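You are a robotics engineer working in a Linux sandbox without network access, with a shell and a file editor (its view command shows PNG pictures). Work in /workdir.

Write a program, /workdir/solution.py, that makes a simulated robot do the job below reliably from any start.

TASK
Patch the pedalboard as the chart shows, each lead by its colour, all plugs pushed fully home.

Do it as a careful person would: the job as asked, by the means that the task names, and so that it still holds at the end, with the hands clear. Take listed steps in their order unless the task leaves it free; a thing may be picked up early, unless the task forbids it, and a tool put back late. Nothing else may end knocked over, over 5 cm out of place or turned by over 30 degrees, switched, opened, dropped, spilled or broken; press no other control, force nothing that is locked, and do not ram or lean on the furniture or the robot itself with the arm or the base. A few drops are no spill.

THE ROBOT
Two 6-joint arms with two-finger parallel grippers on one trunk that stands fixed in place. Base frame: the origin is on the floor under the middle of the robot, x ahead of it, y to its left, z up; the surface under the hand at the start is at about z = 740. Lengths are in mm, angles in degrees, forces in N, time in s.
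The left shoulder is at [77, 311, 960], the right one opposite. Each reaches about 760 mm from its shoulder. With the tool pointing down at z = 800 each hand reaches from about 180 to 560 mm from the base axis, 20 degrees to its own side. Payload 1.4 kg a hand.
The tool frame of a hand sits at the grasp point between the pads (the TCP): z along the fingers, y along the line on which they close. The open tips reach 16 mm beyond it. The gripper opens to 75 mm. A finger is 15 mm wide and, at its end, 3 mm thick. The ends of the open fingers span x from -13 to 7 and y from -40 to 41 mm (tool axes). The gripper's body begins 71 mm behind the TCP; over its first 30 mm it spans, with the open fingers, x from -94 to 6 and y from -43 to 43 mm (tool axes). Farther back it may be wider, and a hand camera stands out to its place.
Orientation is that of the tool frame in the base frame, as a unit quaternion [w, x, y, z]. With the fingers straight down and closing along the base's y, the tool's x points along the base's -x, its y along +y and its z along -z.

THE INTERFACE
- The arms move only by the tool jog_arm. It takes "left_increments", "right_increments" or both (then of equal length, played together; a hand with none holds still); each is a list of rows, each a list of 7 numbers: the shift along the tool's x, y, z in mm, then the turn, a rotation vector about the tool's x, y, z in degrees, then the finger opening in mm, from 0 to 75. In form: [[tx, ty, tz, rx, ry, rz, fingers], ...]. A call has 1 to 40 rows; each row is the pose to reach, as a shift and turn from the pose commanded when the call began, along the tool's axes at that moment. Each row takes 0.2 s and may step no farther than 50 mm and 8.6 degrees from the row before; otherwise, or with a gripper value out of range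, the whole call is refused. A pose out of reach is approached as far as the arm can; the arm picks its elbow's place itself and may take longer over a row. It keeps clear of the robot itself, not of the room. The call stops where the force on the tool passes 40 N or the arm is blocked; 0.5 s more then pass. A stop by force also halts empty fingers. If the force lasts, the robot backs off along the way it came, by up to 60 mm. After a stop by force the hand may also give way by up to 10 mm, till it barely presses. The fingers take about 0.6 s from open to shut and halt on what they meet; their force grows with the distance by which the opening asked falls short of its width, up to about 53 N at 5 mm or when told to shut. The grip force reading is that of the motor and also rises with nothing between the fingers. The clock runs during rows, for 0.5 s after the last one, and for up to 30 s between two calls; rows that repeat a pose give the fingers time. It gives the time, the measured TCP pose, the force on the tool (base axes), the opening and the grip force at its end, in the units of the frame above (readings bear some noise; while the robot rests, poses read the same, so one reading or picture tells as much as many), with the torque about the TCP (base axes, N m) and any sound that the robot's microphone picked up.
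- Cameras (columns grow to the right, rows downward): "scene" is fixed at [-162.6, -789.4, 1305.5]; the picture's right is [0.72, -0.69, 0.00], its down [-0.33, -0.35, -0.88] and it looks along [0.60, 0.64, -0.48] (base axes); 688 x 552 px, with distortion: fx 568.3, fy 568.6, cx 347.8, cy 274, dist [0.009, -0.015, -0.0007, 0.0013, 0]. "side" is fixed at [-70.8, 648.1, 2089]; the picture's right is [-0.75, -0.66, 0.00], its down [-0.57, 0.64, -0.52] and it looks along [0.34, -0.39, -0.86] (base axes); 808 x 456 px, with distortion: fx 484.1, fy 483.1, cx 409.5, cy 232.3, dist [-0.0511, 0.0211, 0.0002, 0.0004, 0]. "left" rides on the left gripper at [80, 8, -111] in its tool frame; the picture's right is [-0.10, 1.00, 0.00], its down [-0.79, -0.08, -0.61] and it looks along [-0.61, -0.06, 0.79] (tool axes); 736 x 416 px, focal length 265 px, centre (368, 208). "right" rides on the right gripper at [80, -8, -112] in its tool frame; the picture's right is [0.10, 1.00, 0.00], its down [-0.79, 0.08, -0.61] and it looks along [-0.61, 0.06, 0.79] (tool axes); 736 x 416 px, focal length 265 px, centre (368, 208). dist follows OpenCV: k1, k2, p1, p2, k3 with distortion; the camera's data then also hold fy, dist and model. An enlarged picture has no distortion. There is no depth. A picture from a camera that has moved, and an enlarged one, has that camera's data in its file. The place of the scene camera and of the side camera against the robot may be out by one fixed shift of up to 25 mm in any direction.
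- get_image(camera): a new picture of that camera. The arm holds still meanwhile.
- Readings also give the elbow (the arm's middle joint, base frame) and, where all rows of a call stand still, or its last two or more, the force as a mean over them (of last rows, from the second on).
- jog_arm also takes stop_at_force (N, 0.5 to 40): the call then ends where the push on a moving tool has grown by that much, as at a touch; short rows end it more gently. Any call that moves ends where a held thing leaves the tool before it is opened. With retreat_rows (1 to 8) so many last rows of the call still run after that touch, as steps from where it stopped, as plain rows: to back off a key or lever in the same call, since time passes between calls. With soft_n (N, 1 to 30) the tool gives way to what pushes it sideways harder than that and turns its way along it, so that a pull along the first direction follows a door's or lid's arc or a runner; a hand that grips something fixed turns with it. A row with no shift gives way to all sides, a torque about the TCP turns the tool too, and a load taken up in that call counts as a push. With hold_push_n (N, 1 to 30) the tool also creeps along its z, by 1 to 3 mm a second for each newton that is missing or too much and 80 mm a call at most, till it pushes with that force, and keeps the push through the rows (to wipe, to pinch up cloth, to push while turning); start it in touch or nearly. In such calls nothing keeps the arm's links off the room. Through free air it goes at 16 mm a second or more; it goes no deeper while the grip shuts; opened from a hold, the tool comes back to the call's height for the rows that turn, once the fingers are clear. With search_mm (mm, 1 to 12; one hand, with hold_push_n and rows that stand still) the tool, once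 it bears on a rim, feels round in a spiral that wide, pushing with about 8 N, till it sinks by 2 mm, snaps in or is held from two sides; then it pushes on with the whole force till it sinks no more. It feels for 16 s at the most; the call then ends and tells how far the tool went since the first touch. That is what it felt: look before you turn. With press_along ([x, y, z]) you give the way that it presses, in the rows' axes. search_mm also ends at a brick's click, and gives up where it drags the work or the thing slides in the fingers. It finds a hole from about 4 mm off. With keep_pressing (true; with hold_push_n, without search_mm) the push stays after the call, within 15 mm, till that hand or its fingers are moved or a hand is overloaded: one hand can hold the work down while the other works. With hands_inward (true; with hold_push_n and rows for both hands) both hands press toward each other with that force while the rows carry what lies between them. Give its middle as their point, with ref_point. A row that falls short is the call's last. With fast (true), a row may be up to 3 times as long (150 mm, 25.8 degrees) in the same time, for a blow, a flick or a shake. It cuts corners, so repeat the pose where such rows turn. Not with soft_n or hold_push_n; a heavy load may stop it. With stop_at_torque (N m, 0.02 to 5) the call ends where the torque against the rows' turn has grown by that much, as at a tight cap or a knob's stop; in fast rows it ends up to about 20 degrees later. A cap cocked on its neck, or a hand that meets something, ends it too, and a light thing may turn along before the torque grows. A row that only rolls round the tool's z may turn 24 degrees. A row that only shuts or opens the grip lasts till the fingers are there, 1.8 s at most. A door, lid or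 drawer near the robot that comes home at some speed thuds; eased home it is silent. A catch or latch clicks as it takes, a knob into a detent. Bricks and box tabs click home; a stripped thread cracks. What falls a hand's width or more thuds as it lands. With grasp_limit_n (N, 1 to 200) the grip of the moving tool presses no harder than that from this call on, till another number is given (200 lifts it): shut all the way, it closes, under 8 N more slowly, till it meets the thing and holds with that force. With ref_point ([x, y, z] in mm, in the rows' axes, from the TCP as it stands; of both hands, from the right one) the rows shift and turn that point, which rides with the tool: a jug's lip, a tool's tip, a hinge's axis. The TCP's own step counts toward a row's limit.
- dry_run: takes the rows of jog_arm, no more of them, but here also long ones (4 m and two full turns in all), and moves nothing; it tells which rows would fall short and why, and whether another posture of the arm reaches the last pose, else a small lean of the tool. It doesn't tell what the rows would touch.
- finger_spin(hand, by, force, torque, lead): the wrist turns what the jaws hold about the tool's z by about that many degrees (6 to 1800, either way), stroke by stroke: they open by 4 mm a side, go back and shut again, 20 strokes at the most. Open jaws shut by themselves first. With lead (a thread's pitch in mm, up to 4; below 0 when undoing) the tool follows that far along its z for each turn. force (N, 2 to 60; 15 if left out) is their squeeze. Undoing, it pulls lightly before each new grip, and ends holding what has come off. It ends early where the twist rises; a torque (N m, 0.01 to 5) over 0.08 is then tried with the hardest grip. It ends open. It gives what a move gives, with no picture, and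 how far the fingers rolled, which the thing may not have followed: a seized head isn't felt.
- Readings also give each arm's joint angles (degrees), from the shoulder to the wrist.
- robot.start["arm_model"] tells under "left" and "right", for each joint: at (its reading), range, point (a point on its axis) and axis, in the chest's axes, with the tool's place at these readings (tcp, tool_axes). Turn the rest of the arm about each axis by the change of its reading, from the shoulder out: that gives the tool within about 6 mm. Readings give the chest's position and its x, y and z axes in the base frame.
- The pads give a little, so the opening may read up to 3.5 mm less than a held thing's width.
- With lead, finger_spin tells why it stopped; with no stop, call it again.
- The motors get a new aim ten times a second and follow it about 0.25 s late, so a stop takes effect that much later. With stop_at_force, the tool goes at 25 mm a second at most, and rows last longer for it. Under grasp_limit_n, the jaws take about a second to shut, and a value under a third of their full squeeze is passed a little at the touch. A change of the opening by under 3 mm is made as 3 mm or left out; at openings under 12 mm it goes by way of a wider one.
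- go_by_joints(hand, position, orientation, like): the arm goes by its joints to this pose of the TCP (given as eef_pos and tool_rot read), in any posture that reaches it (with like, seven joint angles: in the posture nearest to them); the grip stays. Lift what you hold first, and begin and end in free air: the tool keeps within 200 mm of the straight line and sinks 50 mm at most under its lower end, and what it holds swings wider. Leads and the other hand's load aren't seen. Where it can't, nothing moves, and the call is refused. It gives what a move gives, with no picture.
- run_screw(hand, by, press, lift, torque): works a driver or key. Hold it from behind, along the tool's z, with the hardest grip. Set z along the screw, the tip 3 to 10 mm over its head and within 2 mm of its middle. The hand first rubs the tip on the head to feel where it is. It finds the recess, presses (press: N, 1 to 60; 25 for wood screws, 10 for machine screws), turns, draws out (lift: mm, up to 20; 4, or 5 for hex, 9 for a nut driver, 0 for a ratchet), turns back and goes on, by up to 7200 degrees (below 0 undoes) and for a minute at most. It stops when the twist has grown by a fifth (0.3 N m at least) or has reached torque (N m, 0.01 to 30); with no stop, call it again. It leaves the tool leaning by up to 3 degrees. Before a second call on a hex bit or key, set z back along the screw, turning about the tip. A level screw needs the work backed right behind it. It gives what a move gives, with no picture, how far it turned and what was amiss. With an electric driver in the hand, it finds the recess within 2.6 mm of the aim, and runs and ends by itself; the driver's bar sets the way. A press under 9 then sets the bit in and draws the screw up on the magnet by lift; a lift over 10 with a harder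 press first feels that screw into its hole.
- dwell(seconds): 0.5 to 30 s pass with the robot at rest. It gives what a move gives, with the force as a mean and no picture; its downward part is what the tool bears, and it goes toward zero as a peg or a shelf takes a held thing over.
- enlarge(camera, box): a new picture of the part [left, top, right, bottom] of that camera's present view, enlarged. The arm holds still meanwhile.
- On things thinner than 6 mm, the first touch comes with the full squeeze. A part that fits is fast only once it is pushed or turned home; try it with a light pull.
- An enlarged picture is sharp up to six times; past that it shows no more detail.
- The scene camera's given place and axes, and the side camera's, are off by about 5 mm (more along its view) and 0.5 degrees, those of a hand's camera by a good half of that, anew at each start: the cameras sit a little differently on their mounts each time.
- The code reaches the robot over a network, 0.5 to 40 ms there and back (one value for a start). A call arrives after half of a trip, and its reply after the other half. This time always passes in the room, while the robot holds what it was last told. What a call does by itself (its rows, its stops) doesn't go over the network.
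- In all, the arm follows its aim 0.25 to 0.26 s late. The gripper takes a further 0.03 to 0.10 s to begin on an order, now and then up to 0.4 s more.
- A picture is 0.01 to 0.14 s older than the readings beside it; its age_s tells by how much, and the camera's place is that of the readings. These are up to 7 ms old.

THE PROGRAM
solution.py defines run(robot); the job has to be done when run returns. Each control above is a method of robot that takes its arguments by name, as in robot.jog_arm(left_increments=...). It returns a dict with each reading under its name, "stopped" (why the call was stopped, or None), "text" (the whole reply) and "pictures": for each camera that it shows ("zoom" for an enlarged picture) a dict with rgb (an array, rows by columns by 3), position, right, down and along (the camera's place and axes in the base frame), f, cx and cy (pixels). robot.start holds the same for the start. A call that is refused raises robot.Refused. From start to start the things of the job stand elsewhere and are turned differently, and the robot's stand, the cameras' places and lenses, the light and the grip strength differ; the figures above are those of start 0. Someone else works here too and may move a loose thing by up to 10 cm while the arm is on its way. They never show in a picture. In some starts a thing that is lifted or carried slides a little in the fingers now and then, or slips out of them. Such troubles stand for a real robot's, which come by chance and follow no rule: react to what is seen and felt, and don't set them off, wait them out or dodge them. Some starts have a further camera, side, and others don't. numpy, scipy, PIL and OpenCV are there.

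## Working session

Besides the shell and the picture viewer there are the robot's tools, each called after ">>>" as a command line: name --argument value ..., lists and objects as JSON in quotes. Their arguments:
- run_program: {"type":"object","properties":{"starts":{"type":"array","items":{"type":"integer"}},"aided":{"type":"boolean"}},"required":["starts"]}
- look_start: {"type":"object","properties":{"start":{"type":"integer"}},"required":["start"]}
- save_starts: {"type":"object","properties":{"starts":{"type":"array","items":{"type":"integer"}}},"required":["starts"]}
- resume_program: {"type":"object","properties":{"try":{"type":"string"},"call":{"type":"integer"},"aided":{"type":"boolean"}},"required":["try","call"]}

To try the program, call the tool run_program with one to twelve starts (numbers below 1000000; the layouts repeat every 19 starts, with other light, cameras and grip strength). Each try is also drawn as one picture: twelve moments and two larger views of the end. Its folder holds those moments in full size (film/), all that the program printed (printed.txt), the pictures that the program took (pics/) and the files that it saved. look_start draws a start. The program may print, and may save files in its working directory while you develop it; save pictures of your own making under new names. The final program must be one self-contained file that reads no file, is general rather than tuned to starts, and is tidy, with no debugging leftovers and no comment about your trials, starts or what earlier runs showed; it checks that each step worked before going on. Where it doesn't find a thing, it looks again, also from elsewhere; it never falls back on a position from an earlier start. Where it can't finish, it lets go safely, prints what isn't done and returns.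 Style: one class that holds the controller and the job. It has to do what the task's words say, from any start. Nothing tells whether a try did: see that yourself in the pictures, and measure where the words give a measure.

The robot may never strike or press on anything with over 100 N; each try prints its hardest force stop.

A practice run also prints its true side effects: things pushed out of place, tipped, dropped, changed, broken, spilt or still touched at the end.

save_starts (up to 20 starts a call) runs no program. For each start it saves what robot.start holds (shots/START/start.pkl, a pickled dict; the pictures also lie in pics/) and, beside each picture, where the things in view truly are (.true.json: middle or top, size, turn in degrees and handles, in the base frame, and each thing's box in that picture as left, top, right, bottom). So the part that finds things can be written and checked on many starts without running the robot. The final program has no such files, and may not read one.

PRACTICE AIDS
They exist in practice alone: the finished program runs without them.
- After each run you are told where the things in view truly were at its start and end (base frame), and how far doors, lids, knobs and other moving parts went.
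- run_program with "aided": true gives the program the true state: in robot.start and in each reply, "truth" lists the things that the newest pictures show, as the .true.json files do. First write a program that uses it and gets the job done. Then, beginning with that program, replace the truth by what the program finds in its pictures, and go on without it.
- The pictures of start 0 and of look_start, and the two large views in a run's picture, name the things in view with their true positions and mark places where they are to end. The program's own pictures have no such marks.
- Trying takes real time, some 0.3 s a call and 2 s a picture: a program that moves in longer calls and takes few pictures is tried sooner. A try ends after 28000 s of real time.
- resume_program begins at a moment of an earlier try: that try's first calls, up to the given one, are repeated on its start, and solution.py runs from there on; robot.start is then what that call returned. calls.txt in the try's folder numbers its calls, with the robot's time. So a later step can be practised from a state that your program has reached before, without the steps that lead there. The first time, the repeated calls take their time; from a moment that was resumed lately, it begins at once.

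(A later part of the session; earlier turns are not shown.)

View /workdir/tmp/m_scene_0.jpg

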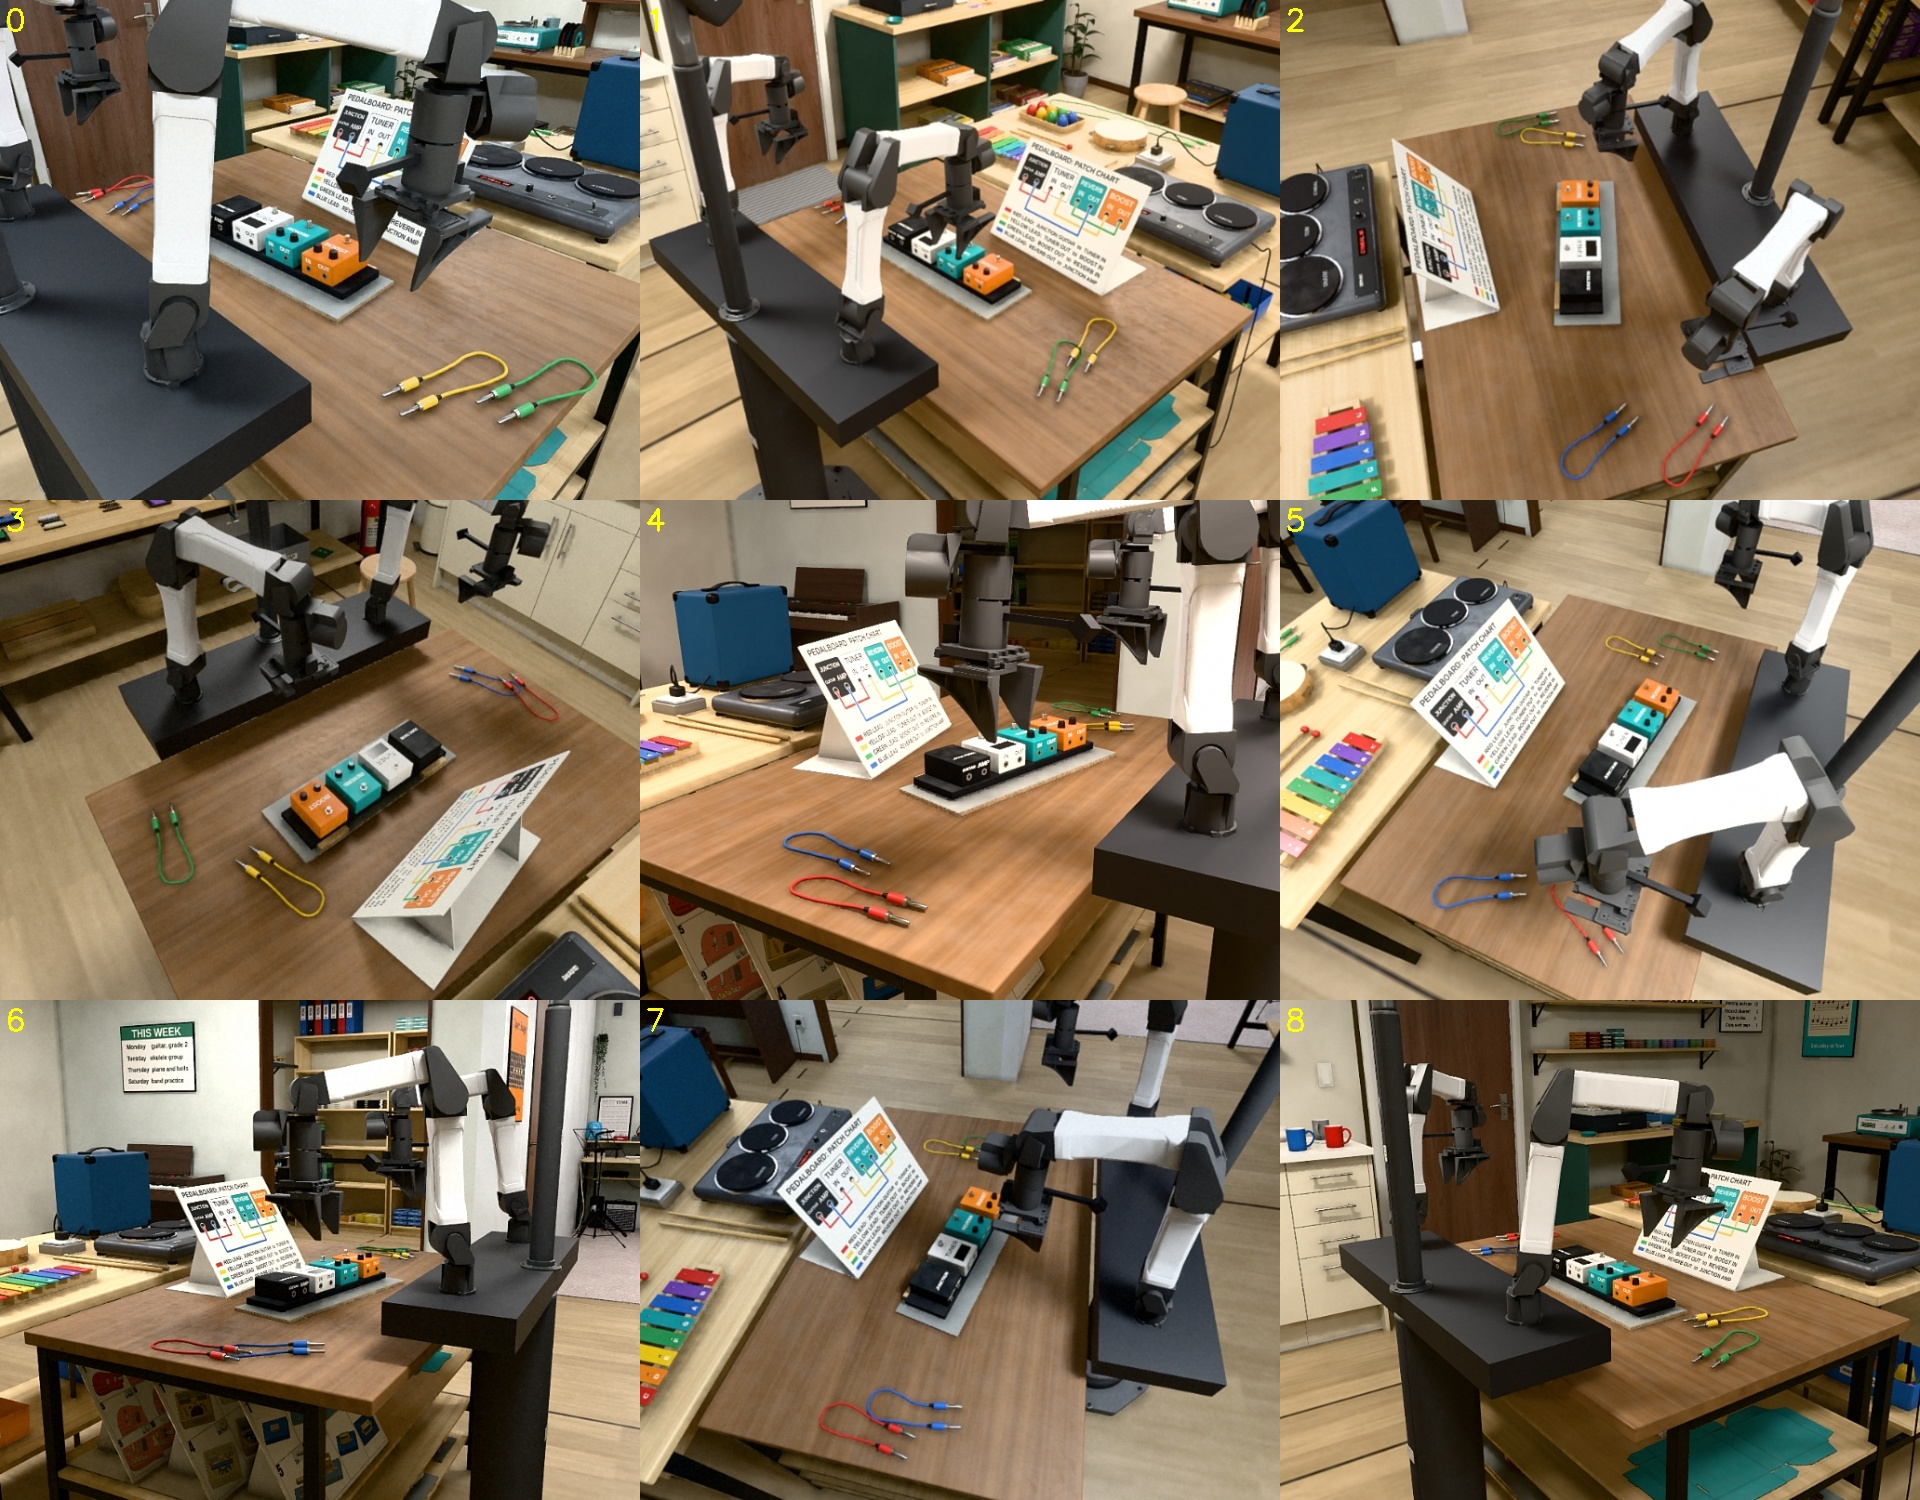

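View /workdir/tmp/m_scene_1.jpg

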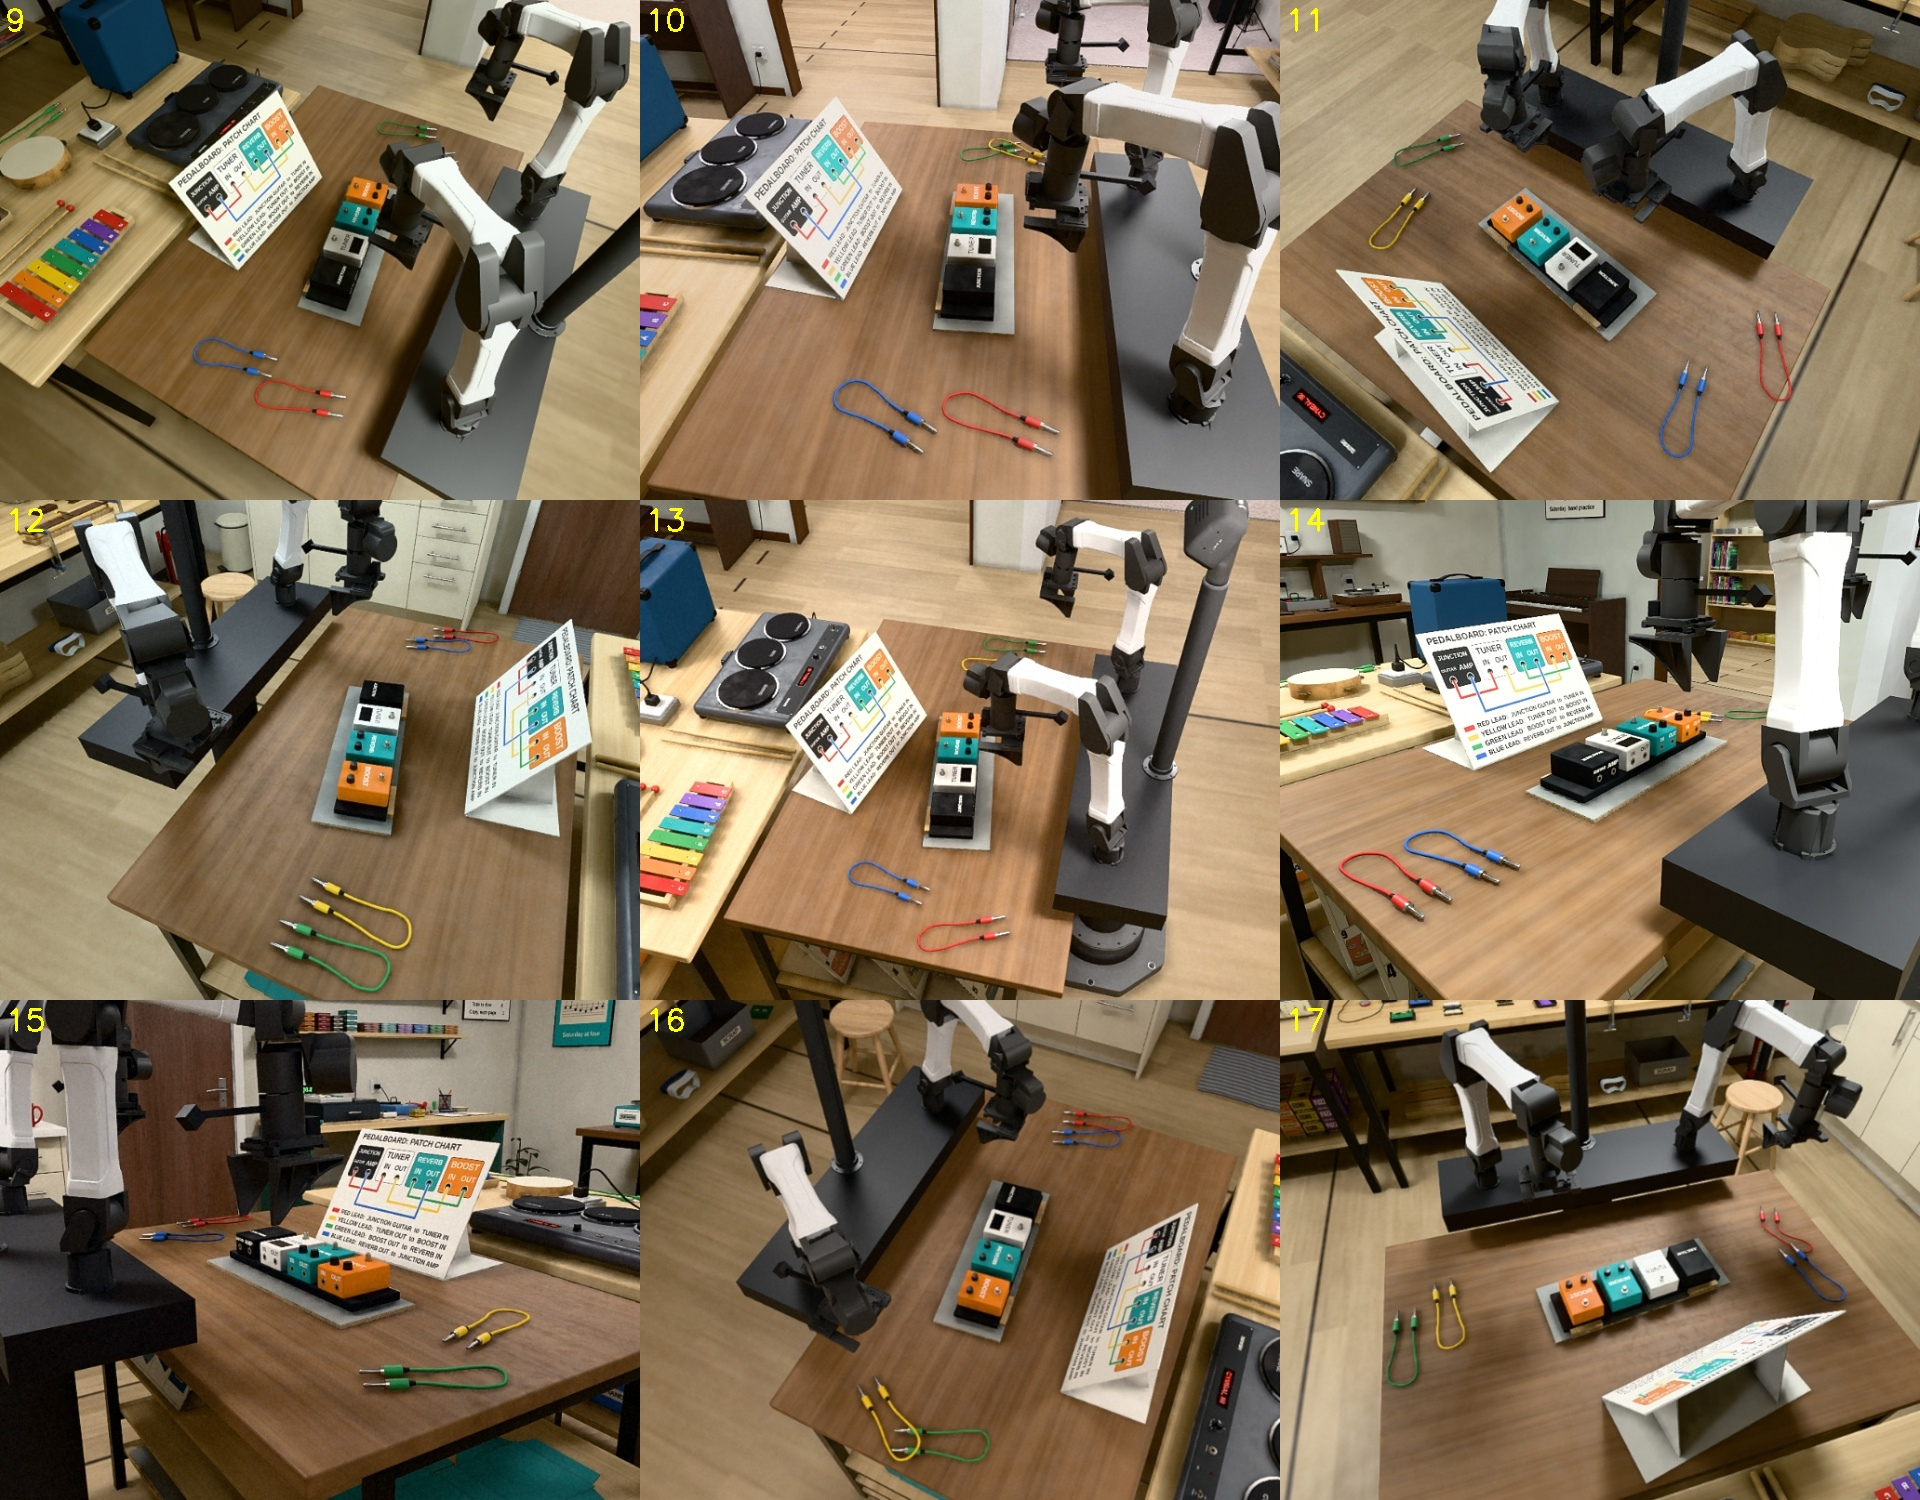

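View /workdir/tmp/m_right_0.jpg

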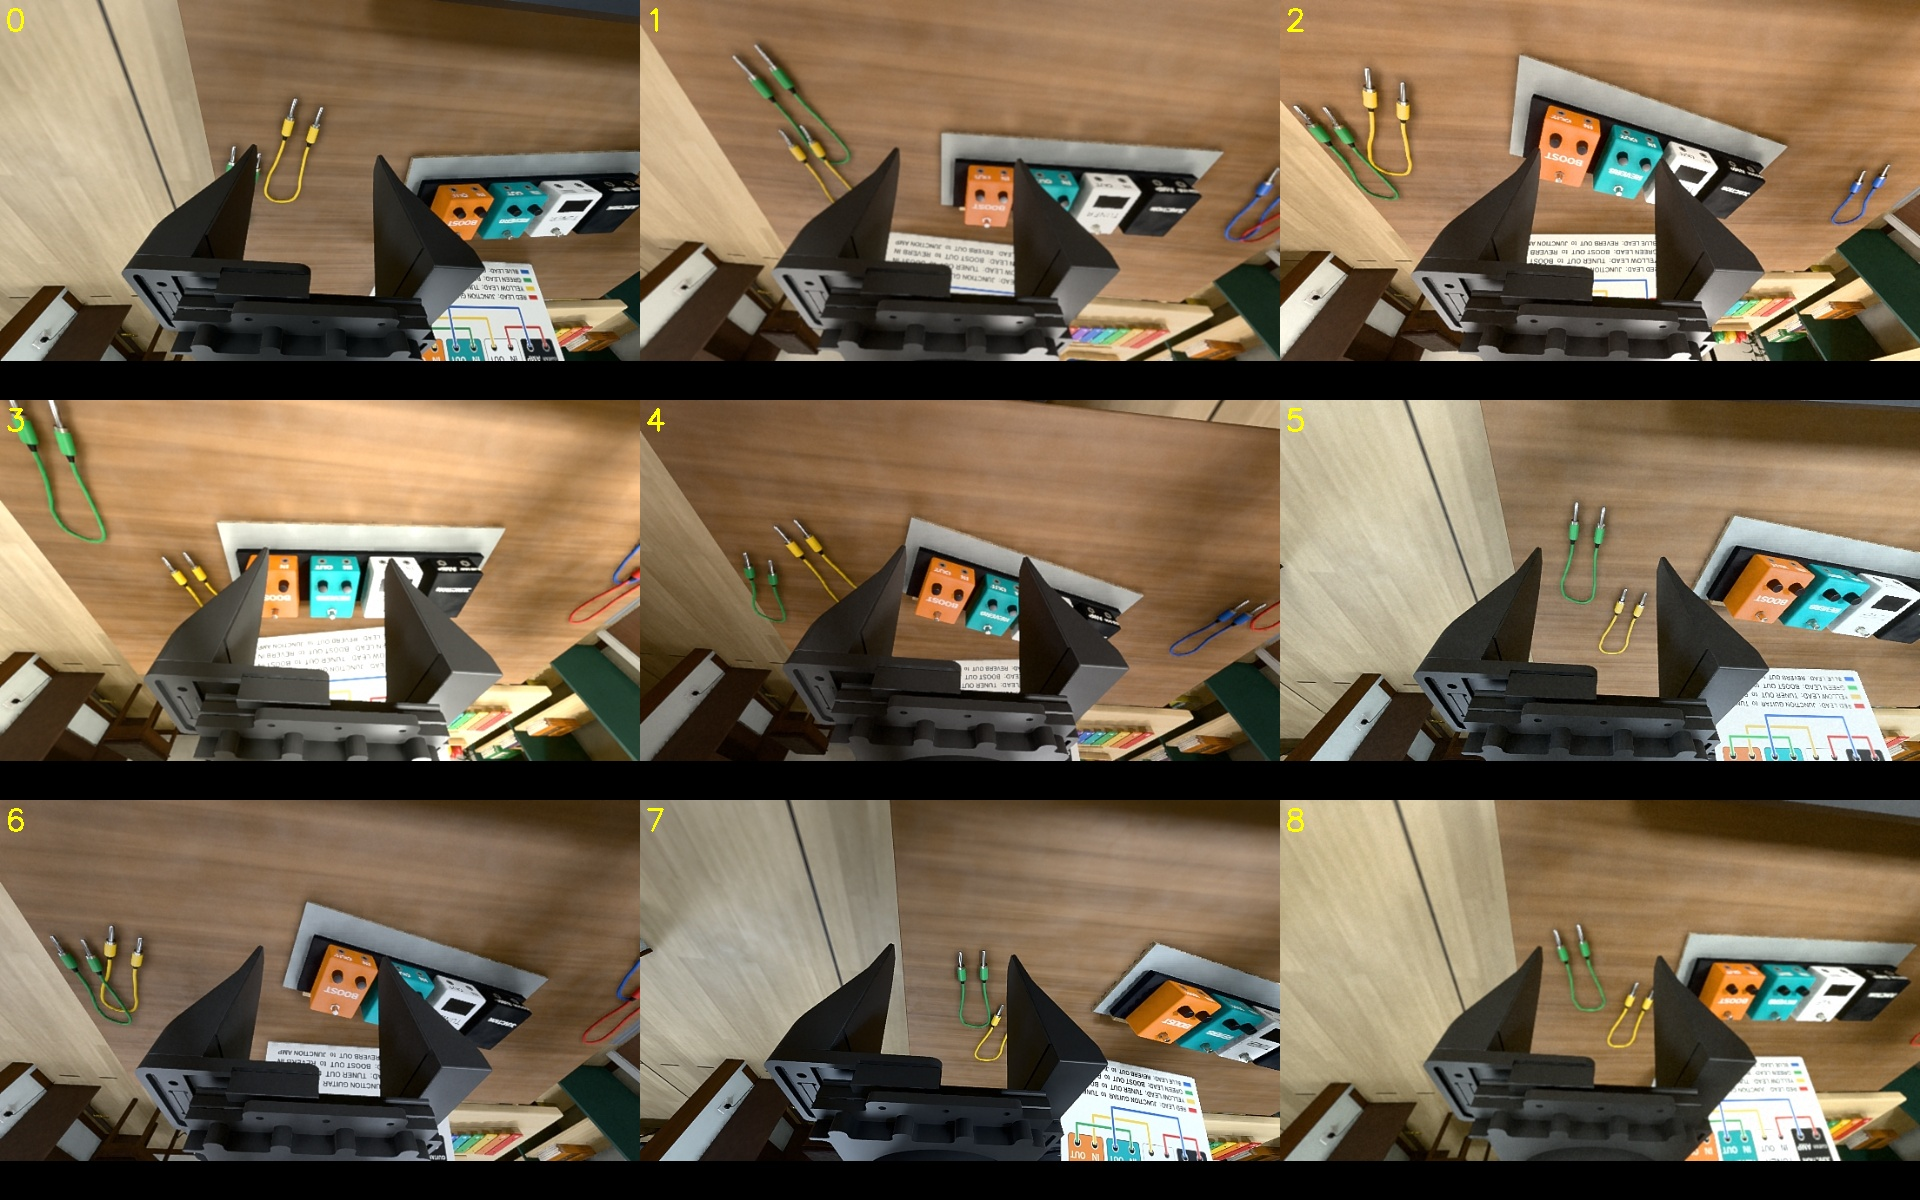

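```bash
cd /workdir; cat > tmp/tab.py <<'E'
import json,glob
for s in range(19):
    T={}
    for f in glob.glob(f'shots/{s}/pics/*.true.json'):
        for t in json.load(open(f))['things']:
            T[(t['name'],tuple(t.get('centre',t.get('top',[]))))]=t
    print('---',s, set(k[0] for k in T if 'plug' not in k[0] and 'lead' not in k[0]))
    for c in ['red','blue','yellow','green']:
        print('  ',c,' | '.join(f"{[int(v) for v in t['centre']]} y{t['yaw']:.0f} t{t['tilt']}" for k,t in sorted(T.items()) if k[0]==c+' patch plug'), [t['top_z'] for k,t in T.items() if k[0]==c+' pedal lead'])
E
python3 tmp/tab.py
cat > solution.py <<'E'
import numpy as np, cv2
def run(robot):
    print([m for m in dir(robot) if not m.startswith('_')])
    print(robot.start.get('truth'))
    for cam,box in [('scene',[340,90,510,270]),('scene',[220,215,420,335]),('scene',[400,370,650,470]),('right',[310,105,390,185]),('right',[470,170,736,300]),('side',[280,70,420,220]),('side',[360,150,500,280])]:
        r=robot.enlarge(camera=cam,box=box)
        print(r['text'])
        print({k:(v if k!='rgb' else v.shape) for k,v in r['pictures']['zoom'].items()})
    r=robot.jog_arm(left_increments=[[0,0,0,0,0,0,0]]*4)
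    print(r['text'], list(r['pictures']))
E
```

```text
--- 0 set()
   red [299, 556, 747] y107 t89 | [305, 590, 749] y77 t93 [755.0]
   blue [311, 454, 747] y-60 t90 | [332, 418, 747] y-60 t90 [747.0]
   yellow [323, -482, 747] y-104 t90 | [333, -442, 747] y-104 t90 [747.0]
   green [408, -582, 747] y-105 t90 | [419, -541, 747] y-105 t90 [747.0]
--- 1 {'patching work board', 'pedalboard'}
   red [463, 422, 747] y-98 t88 | [464, 465, 747] y-98 t90 [748.0]
   blue [459, 355, 747] y-71 t90 | [467, 312, 747] y-69 t90 [751.0]
   yellow [481, -527, 747] y-72 t89 | [494, -568, 747] y-72 t90 [748.0]
   green [361, -545, 747] y-65 t90 | [379, -583, 747] y-65 t90 [747.0]
--- 2 {'patching work board', 'pedalboard'}
   red [275, 529, 747] y-58 t90 | [297, 493, 747] y-58 t90 [747.0]
   blue [479, 468, 747] y-66 t90 | [497, 430, 747] y-66 t90 [747.0]
   yellow [347, -472, 747] y-116 t90 | [364, -434, 747] y-116 t90 [747.0]
   green [410, -592, 747] y-89 t90 | [411, -554, 747] y-91 t89 [748.0]
--- 3 {'patching work board', 'pedalboard'}
   red [415, 517, 748] y-100 t90 | [422, 558, 747] y-100 t90 [748.0]
   blue [299, 465, 747] y-64 t90 | [318, 428, 747] y-64 t90 [747.0]
   yellow [490, -355, 747] y-71 t90 | [503, -395, 747] y-71 t90 [747.0]
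   green [276, -509, 747] y-103 t90 | [286, -468, 747] y-102 t90 [747.0]
--- 4 {'patching work board', 'pedalboard'}
   red [400, 544, 747] y-88 t90 | [402, 502, 747] y-88 t90 [747.0]
   blue [520, 422, 747] y-98 t90 | [526, 463, 747] y-98 t90 [747.0]
   yellow [428, -434, 747] y-69 t90 | [443, -473, 747] y-69 t90 [747.0]
   green [507, -576, 747] y-108 t90 | [519, -536, 747] y-108 t90 [747.0]
--- 5 set()
   red [289, 470, 747] y-120 t90 | [310, 507, 747] y-120 t90 [747.0]
   blue [533, 473, 747] y-63 t90 | [552, 436, 747] y-63 t90 [747.0]
   yellow [490, -412, 747] y-100 t90 | [497, -371, 747] y-100 t90 [747.0]
   green [325, -504, 747] y-97 t90 | [330, -462, 747] y-97 t90 [747.0]
--- 6 {'patching work board', 'pedalboard'}
   red [428, 513, 747] y-89 t90 | [429, 556, 747] y-89 t90 [747.0]
   blue [303, 458, 747] y-62 t90 | [323, 421, 747] y-62 t90 [747.0]
   yellow [435, -491, 747] y-115 t90 | [452, -453, 747] y-116 t90 [747.0]
   green [467, -580, 747] y-87 t90 | [469, -537, 747] y-91 t88 [748.0]
--- 7 {'patching work board', 'pedalboard'}
   red [532, 620, 747] y-99 t90 | [538, 661, 747] y-99 t90 [747.0]
   blue [446, 592, 747] y-81 t90 | [452, 550, 747] y-81 t90 [747.0]
   yellow [568, -317, 747] y-98 t90 | [574, -275, 747] y-98 t90 [747.0]
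   green [442, -366, 747] y-81 t90 | [449, -408, 747] y-81 t90 [747.0]
--- 8 set()
   red [480, 567, 747] y-107 t90 | [493, 607, 747] y-107 t90 [747.0]
   blue [342, 475, 747] y-108 t90 | [355, 514, 747] y-108 t90 [747.0]
   yellow [500, -330, 747] y-100 t90 | [508, -289, 747] y-100 t90 [747.0]
   green [380, -442, 747] y-73 t90 | [393, -482, 747] y-73 t90 [747.0]
--- 9 {'patching work board', 'pedalboard'}
   red [297, 392, 747] y-72 t90 | [310, 352, 747] y-72 t90 [747.0]
   blue [488, 390, 747] y-77 t90 | [498, 349, 747] y-77 t90 [747.0]
   yellow [319, -491, 747] y-55 t90 | [343, -525, 747] y-55 t90 [747.0]
   green [430, -578, 747] y-74 t90 | [442, -618, 747] y-74 t90 [747.0]
--- 10 {'patching work board', 'pedalboard'}
   red [279, 309, 747] y-105 t90 | [290, 350, 747] y-105 t90 [747.0]
   blue [488, 334, 747] y-113 t90 | [505, 373, 747] y-113 t90 [747.0]
   yellow [292, -570, 747] y-115 t90 | [309, -532, 747] y-115 t90 [757.0]
   green [378, -589, 747] y-68 t90 | [394, -627, 747] y-68 t90 [747.0]
--- 11 {'patching work board', 'pedalboard'}
   red [281, 527, 747] y-59 t90 | [303, 491, 747] y-59 t90 [747.0]
   blue [496, 444, 747] y-77 t90 | [506, 403, 747] y-78 t90 [747.0]
   yellow [490, -429, 747] y-80 t90 | [497, -471, 747] y-81 t90 [747.0]
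   green [270, -537, 747] y-122 t90 | [292, -501, 747] y-122 t90 [747.0]
--- 12 {'patching work board', 'pedalboard'}
   red [528, 514, 747] y-74 t90 | [540, 473, 747] y-74 t90 [747.0]
   blue [461, 419, 747] y-70 t90 | [475, 379, 747] y-70 t90 [747.0]
   yellow [532, -528, 747] y-93 t90 | [537, -486, 747] y-94 t90 [747.0]
   green [519, -581, 747] y-87 t90 | [524, -622, 747] y-87 t90 [747.0]
--- 13 {'patching work board', 'pedalboard'}
   red [279, 501, 747] y-66 t90 | [296, 463, 747] y-66 t90 [747.0]
   blue [489, 414, 747] y-102 t90 | [498, 455, 747] y-102 t90 [747.0]
   yellow [405, -446, 747] y-78 t90 | [413, -487, 747] y-78 t90 [747.0]
   green [359, -546, 747] y-86 t90 | [362, -587, 747] y-87 t90 [747.0]
--- 14 {'patching work board', 'pedalboard'}
   red [437, 606, 747] y-85 t90 | [440, 564, 747] y-85 t90 [747.0]
   blue [425, 500, 747] y-81 t90 | [431, 458, 747] y-81 t90 [747.0]
   yellow [544, -305, 747] y-67 t90 | [561, -343, 747] y-67 t90 [747.0]
   green [394, -479, 747] y-50 t90 | [421, -512, 747] y-51 t90 [747.0]
--- 15 set()
   red [519, 417, 747] y-91 t90 | [520, 459, 747] y-91 t90 [747.0]
   blue [374, 335, 747] y-119 t90 | [394, 371, 747] y-119 t90 [747.0]
   yellow [560, -528, 747] y-75 t90 | [571, -569, 747] y-75 t90 [747.0]
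   green [363, -607, 747] y-119 t90 | [383, -570, 747] y-118 t90 [747.0]
--- 16 {'patching work board', 'pedalboard'}
   red [415, 563, 747] y-74 t90 | [427, 522, 747] y-74 t90 [747.0]
   blue [411, 469, 747] y-66 t90 | [428, 430, 747] y-66 t90 [747.0]
   yellow [302, -515, 747] y-121 t90 | [323, -479, 747] y-121 t90 [759.0]
   green [431, -537, 747] y-68 t90 | [446, -576, 747] y-68 t90 [747.0]
--- 17 {'patching work board', 'pedalboard'}
   red [302, 463, 747] y-113 t90 | [318, 502, 747] y-113 t90 [747.0]
   blue [464, 486, 748] y-78 t91 | [472, 445, 747] y-78 t90 [747.0]
   yellow [317, -447, 747] y-87 t90 | [319, -488, 747] y-87 t90 [747.0]
   green [384, -585, 747] y-94 t90 | [387, -543, 747] y-94 t90 [747.0]
--- 18 set()
   red [315, 565, 747] y-74 t90 | [327, 524, 747] y-74 t90 [747.0]
   blue [485, 423, 747] y-50 t90 | [511, 391, 747] y-50 t90 [747.0]
   yellow [287, -442, 747] y-83 t90 | [292, -484, 747] y-83 t90 [747.0]
   green [396, -581, 747] y-106 t90 | [408, -540, 747] y-106 t90 [747.0]
```

>>> run_program --starts '[0]' --aided true

```text
start 0: the program ran to its end; ended at 2 s after 8 calls; force stops 0; side effects: none; picture: runs/002_start0/film.png
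truly, at the start (base frame, mm): red pedal lead middle [406.0, 579.0, 749.0]; red patch plug middle [305.0, 590.0, 749.0], turned 77.0 degrees; red patch plug middle [299.0, 556.0, 747.0], turned 107.0 degrees; yellow pedal lead middle [434.0, -488.0, 743.0]; yellow patch plug middle [333.0, -442.0, 747.0], turned -104.0 degrees; yellow patch plug middle [323.0, -482.0, 747.0], turned -104.0 degrees; green pedal lead middle [519.0, -590.0, 743.0]; green patch plug middle [419.0, -541.0, 747.0], turned -105.0 degrees; green patch plug middle [408.0, -582.0, 747.0], turned -105.0 degrees; blue pedal lead middle [416.0, 491.0, 743.0]; blue patch plug middle [311.0, 454.0, 747.0], turned -60.0 degrees; blue patch plug middle [332.0, 418.0, 747.0], turned -60.0 degrees
truly, at the end (base frame, mm): red pedal lead middle [406.0, 579.0, 749.0]; red patch plug middle [305.0, 590.0, 749.0], turned 77.0 degrees; red patch plug middle [299.0, 556.0, 747.0], turned 107.0 degrees; yellow pedal lead middle [434.0, -488.0, 743.0]; yellow patch plug middle [333.0, -442.0, 747.0], turned -104.0 degrees; yellow patch plug middle [323.0, -482.0, 747.0], turned -104.0 degrees; green pedal lead middle [519.0, -590.0, 743.0]; green patch plug middle [419.0, -541.0, 747.0], turned -105.0 degrees; green patch plug middle [408.0, -582.0, 747.0], turned -105.0 degrees; blue pedal lead middle [416.0, 491.0, 743.0]; blue patch plug middle [311.0, 454.0, 747.0], turned -60.0 degrees; blue patch plug middle [332.0, 418.0, 747.0], turned -60.0 degrees
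, -0.8771]), 'along': array([ 0.6042,  0.6358, -0.4803]), 'f': 1954.3, 'cx': 439.7, 'cy': 270.3, 'age_s': 0.035, 'rgb': (548, 688, 3)}
2.76 times; it has an f, cx and cy of its own
{'position': array([-162.6, -789.4, 1305.5]), 'right': array([ 0.7249, -0.6889,  0.    ]), 'down': array([-0.3309, -0.3481, -0.8771]), 'along': array([ 0.6042,  0.6358, -0.4803]), 'f': 1568.9, 'cx': -143.8, 'cy': -128.8, 'age_s': 0.042, 'rgb': (548, 688, 3)}
5.20 times; it has an f, cx and cy of its own
{'position': array([ 181.1, -473.3, 1101.8]), 'right': array([-8.950e-02,  9.959e-01,  4.000e-04]), 'down': array([0.7945, 0.0711, 0.6031]), 'along': array([ 0.6006,  0.0543, -0.7977]), 'f': 1378.7, 'cx': 461.6, 'cy': 535.6, 'age_s': 0.05, 'rgb': (416, 736, 3)}
2.77 times; it has an f, cx and cy of its own
{'position': array([ 181.1, -473.3, 1101.8]), 'right': array([-8.950e-02,  9.959e-01,  4.000e-04]), 'down': array([0.7945, 0.0711, 0.6031]), 'along': array([ 0.6006,  0.0543, -0.7977]), 'f': 733.6, 'cx': -282.2, 'cy': 133.3, 'age_s': 0.023, 'rgb': (416, 736, 3)}
3.00 times; it has an f, cx and cy of its own
{'position': array([ -70.8,  648.1, 2089. ]), 'right': array([-0.7508, -0.6605,  0.    ]), 'down': array([-0.5658,  0.6431, -0.516 ]), 'along': array([ 0.3408, -0.3875, -0.8566]), 'f': 1452.2, 'cx': 584.1, 'cy': 492.2, 'age_s': 0.021, 'rgb': (455, 808, 3)}
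3.49 times; it has an f, cx and cy of its own
{'position': array([ -70.8,  648.1, 2089. ]), 'right': array([-0.7508, -0.6605,  0.    ]), 'down': array([-0.5658,  0.6431, -0.516 ]), 'along': array([ 0.3408, -0.3875, -0.8566]), 'f': 1687.1, 'cx': 332.2, 'cy': 288.3, 'age_s': 0.038, 'rgb': (455, 808, 3)}
t: 2.1
left_eef_pos: [264.6, 458.4, 988.0]
left_tool_rot: [-0.009, -0.005, 1.0, 0.002]
left_contact_force: [0.2, 0.0, -0.6]
left_mean force: [-0.19, -0.04, -0.22]
left_torque: [0.02, -0.03, 0.05]
left_gripper_width: 0.0
left_grip_force: 40.1
left_joint angles: [-32.2, 5.6, 0.0, 97.1, 78.0, 90.6, -31.6]
left_elbow: [99.0, 324.0, 1223.1]
right_eef_pos: [260.0, -466.3, 989.1]
right_tool_rot: [-0.005, 0.004, 1.0, 0.0]
right_contact_force: [0.2, 0.3, 0.2]
right_mean force: [0.09, 0.13, 0.13]
right_torque: [0.01, 0.0, 0.02]
right_gripper_width: 75.0
right_grip_force: 0.0
right_joint angles: [-34.2, 5.5, 0.0, 96.8, 78.2, 90.3, -33.7]
right_elbow: [97.1, -325.2, 1223.0]
left joints allow a turn about the tool's z of: [90.0, -160.0]
chest position: [-0.0, -0.1, 959.9]
chest axes: [[1.0, 0.0, 0.0], [0.0, 1.0, 0.0], [0.0, 0.0, 1.0]] []
```

```bash
cd /workdir; ls runs/* runs/002_start0/*; head -c 600 runs/002_start0/printed.txt; echo; cat runs/002_start0/calls.txt; python3 - <<'E'
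import json,glob
for s in range(19):
    T={}
    for f in glob.glob(f'shots/{s}/pics/*.true.json'):
        for t in json.load(open(f))['things']:
            if 'board' in t['name']: T[t['name']]={k:v for k,v in t.items() if k!='box'}
    print(s,T if s<3 else T.get('pedalboard'))
E
python3 - <<'E'
import cv2,glob,numpy as np
fs=sorted(glob.glob('/workdir/runs/002_start0/pics/*zoom*.png'))
print(fs)
ims=[]
for f in fs:
    im=cv2.imread(f); c=np.zeros((552,808,3),np.uint8); c[:im.shape[0],:im.shape[1]]=im; ims.append(c)
ims=ims[1:7]
cv2.imwrite('/workdir/tmp/a.jpg',np.vstack([np.hstack(ims[i:i+2]) for i in (0,2,4)]))
E
```

```text
runs/002_start0/calls.txt
runs/002_start0/film.png
runs/002_start0/printed.txt
runs/002_start0/solution.py

runs/002_start0:
calls.txt
film
film.png
pics
printed.txt
solution.py

runs/002_start0/film:
00_0s.png
01_0s.png
02_0s.png
03_0s.png
04_0s.png
05_0s.png
06_2s.png
07_2s.png
08_2s.png
09_2s.png
10_2s.png
11_2s.png

runs/002_start0/pics:
000_left.json
000_left.png
000_right.json
000_right.png
000_scene.json
000_scene.png
000_side.json
000_side.png
001_zoom.json
001_zoom.png
002_zoom.json
002_zoom.png
003_zoom.json
003_zoom.png
004_zoom.json
004_zoom.png
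005_zoom.json
005_zoom.png
006_zoom.json
006_zoom.png
007_zoom.json
007_zoom.png
['Refused', 'start']
[{'name': 'red pedal lead', 'centre': [406.0, 579.0, 749.0], 'corners': [[465.0, 563.0, 743.0], [467.0, 593.0, 750.0], [339.0, 583.0, 746.0], [332.0, 566.0, 747.0]], 'top_z': 755.0}, {'name': 'red patch plug', 'centre': [305.0, 590.0, 749.0], 'size': [14.0, 14.0, 70.0], 'yaw': 77.0, 'tilt': 93, 'foot_top_z': [738.0, 759.0]}, {'name': 'red patch plug', 'centre': [299.0, 556.0, 747.0], 'size': [14.0, 14.0, 70.0], 'yaw': 107.0, 'tilt': 89, 'foot_top_z': [738.0, 756.0]}, {'name': 'yellow pedal lead', 'centre': [434.0, -488.0, 743.0], 'corners': [[482.0, -525.0, 742.0], [493.0,
1 0.1 s enlarge
2 0.1 s enlarge
3 0.1 s enlarge
4 0.2 s enlarge
5 0.2 s enlarge
6 0.3 s enlarge
7 0.3 s enlarge
8 2.1 s jog_arm
0 {}
1 {'pedalboard': {'name': 'pedalboard', 'centre': [525.0, -55.0, 789.0], 'size': [430.0, 112.0, 81.0], 'yaw': -88.0, 'tilt': 0, 'foot_top_z': [749.0, 830.0]}, 'patching work board': {'name': 'patching work board', 'centre': [510.0, -55.0, 751.0], 'size': [480.0, 170.0, 23.0], 'yaw': -88.0, 'tilt': 0, 'foot_top_z': [740.0, 763.0]}}
2 {'pedalboard': {'name': 'pedalboard', 'centre': [447.0, -43.0, 789.0], 'size': [430.0, 112.0, 81.0], 'yaw': -105.0, 'tilt': 0, 'foot_top_z': [749.0, 830.0]}, 'patching work board': {'name': 'patching work board', 'centre': [432.0, -39.0, 751.0], 'size': [480.0, 170.0, 23.0], 'yaw': -105.0, 'tilt': 0, 'foot_top_z': [740.0, 763.0]}}
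3 {'name': 'pedalboard', 'centre': [478.0, -53.0, 789.0], 'size': [430.0, 112.0, 81.0], 'yaw': -86.0, 'tilt': 0, 'foot_top_z': [749.0, 830.0]}
4 {'name': 'pedalboard', 'centre': [530.0, -45.0, 789.0], 'size': [430.0, 112.0, 81.0], 'yaw': -105.0, 'tilt': 0, 'foot_top_z': [749.0, 830.0]}
5 None
6 {'name': 'pedalboard', 'centre': [479.0, 48.0, 789.0], 'size': [430.0, 112.0, 81.0], 'yaw': -102.0, 'tilt': 0, 'foot_top_z': [749.0, 830.0]}
7 {'name': 'pedalboard', 'centre': [513.0, 130.0, 789.0], 'size': [430.0, 112.0, 81.0], 'yaw': -102.0, 'tilt': 0, 'foot_top_z': [749.0, 830.0]}
8 None
9 {'name': 'pedalboard', 'centre': [462.0, -53.0, 789.0], 'size': [430.0, 112.0, 81.0], 'yaw': -81.0, 'tilt': 0, 'foot_top_z': [749.0, 830.0]}
10 {'name': 'pedalboard', 'centre': [451.0, -112.0, 789.0], 'size': [430.0, 112.0, 81.0], 'yaw': -86.0, 'tilt': 0, 'foot_top_z': [749.0, 830.0]}
11 {'name': 'pedalboard', 'centre': [430.0, -3.0, 789.0], 'size': [430.0, 112.0, 81.0], 'yaw': -99.0, 'tilt': 0, 'foot_top_z': [749.0, 830.0]}
12 {'name': 'pedalboard', 'centre': [497.0, -107.0, 789.0], 'size': [430.0, 112.0, 81.0], 'yaw': -79.0, 'tilt': 0, 'foot_top_z': [749.0, 830.0]}
13 {'name': 'pedalboard', 'centre': [478.0, 54.0, 789.0], 'size': [430.0, 112.0, 81.0], 'yaw': -80.0, 'tilt': 0, 'foot_top_z': [749.0, 830.0]}
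14 {'name': 'pedalboard', 'centre': [517.0, 47.0, 789.0], 'size': [430.0, 112.0, 81.0], 'yaw': -88.0, 'tilt': 0, 'foot_top_z': [749.0, 830.0]}
15 None
16 {'name': 'pedalboard', 'centre': [422.0, -27.0, 789.0], 'size': [430.0, 112.0, 81.0], 'yaw': -83.0, 'tilt': 0, 'foot_top_z': [749.0, 830.0]}
17 {'name': 'pedalboard', 'centre': [459.0, 11.0, 789.0], 'size': [430.0, 112.0, 81.0], 'yaw': -85.0, 'tilt': 0, 'foot_top_z': [749.0, 830.0]}
18 None
['/workdir/runs/002_start0/pics/001_zoom.png', '/workdir/runs/002_start0/pics/002_zoom.png', '/workdir/runs/002_start0/pics/003_zoom.png', '/workdir/runs/002_start0/pics/004_zoom.png', '/workdir/runs/002_start0/pics/005_zoom.png', '/workdir/runs/002_start0/pics/006_zoom.png', '/workdir/runs/002_start0/pics/007_zoom.png']
```

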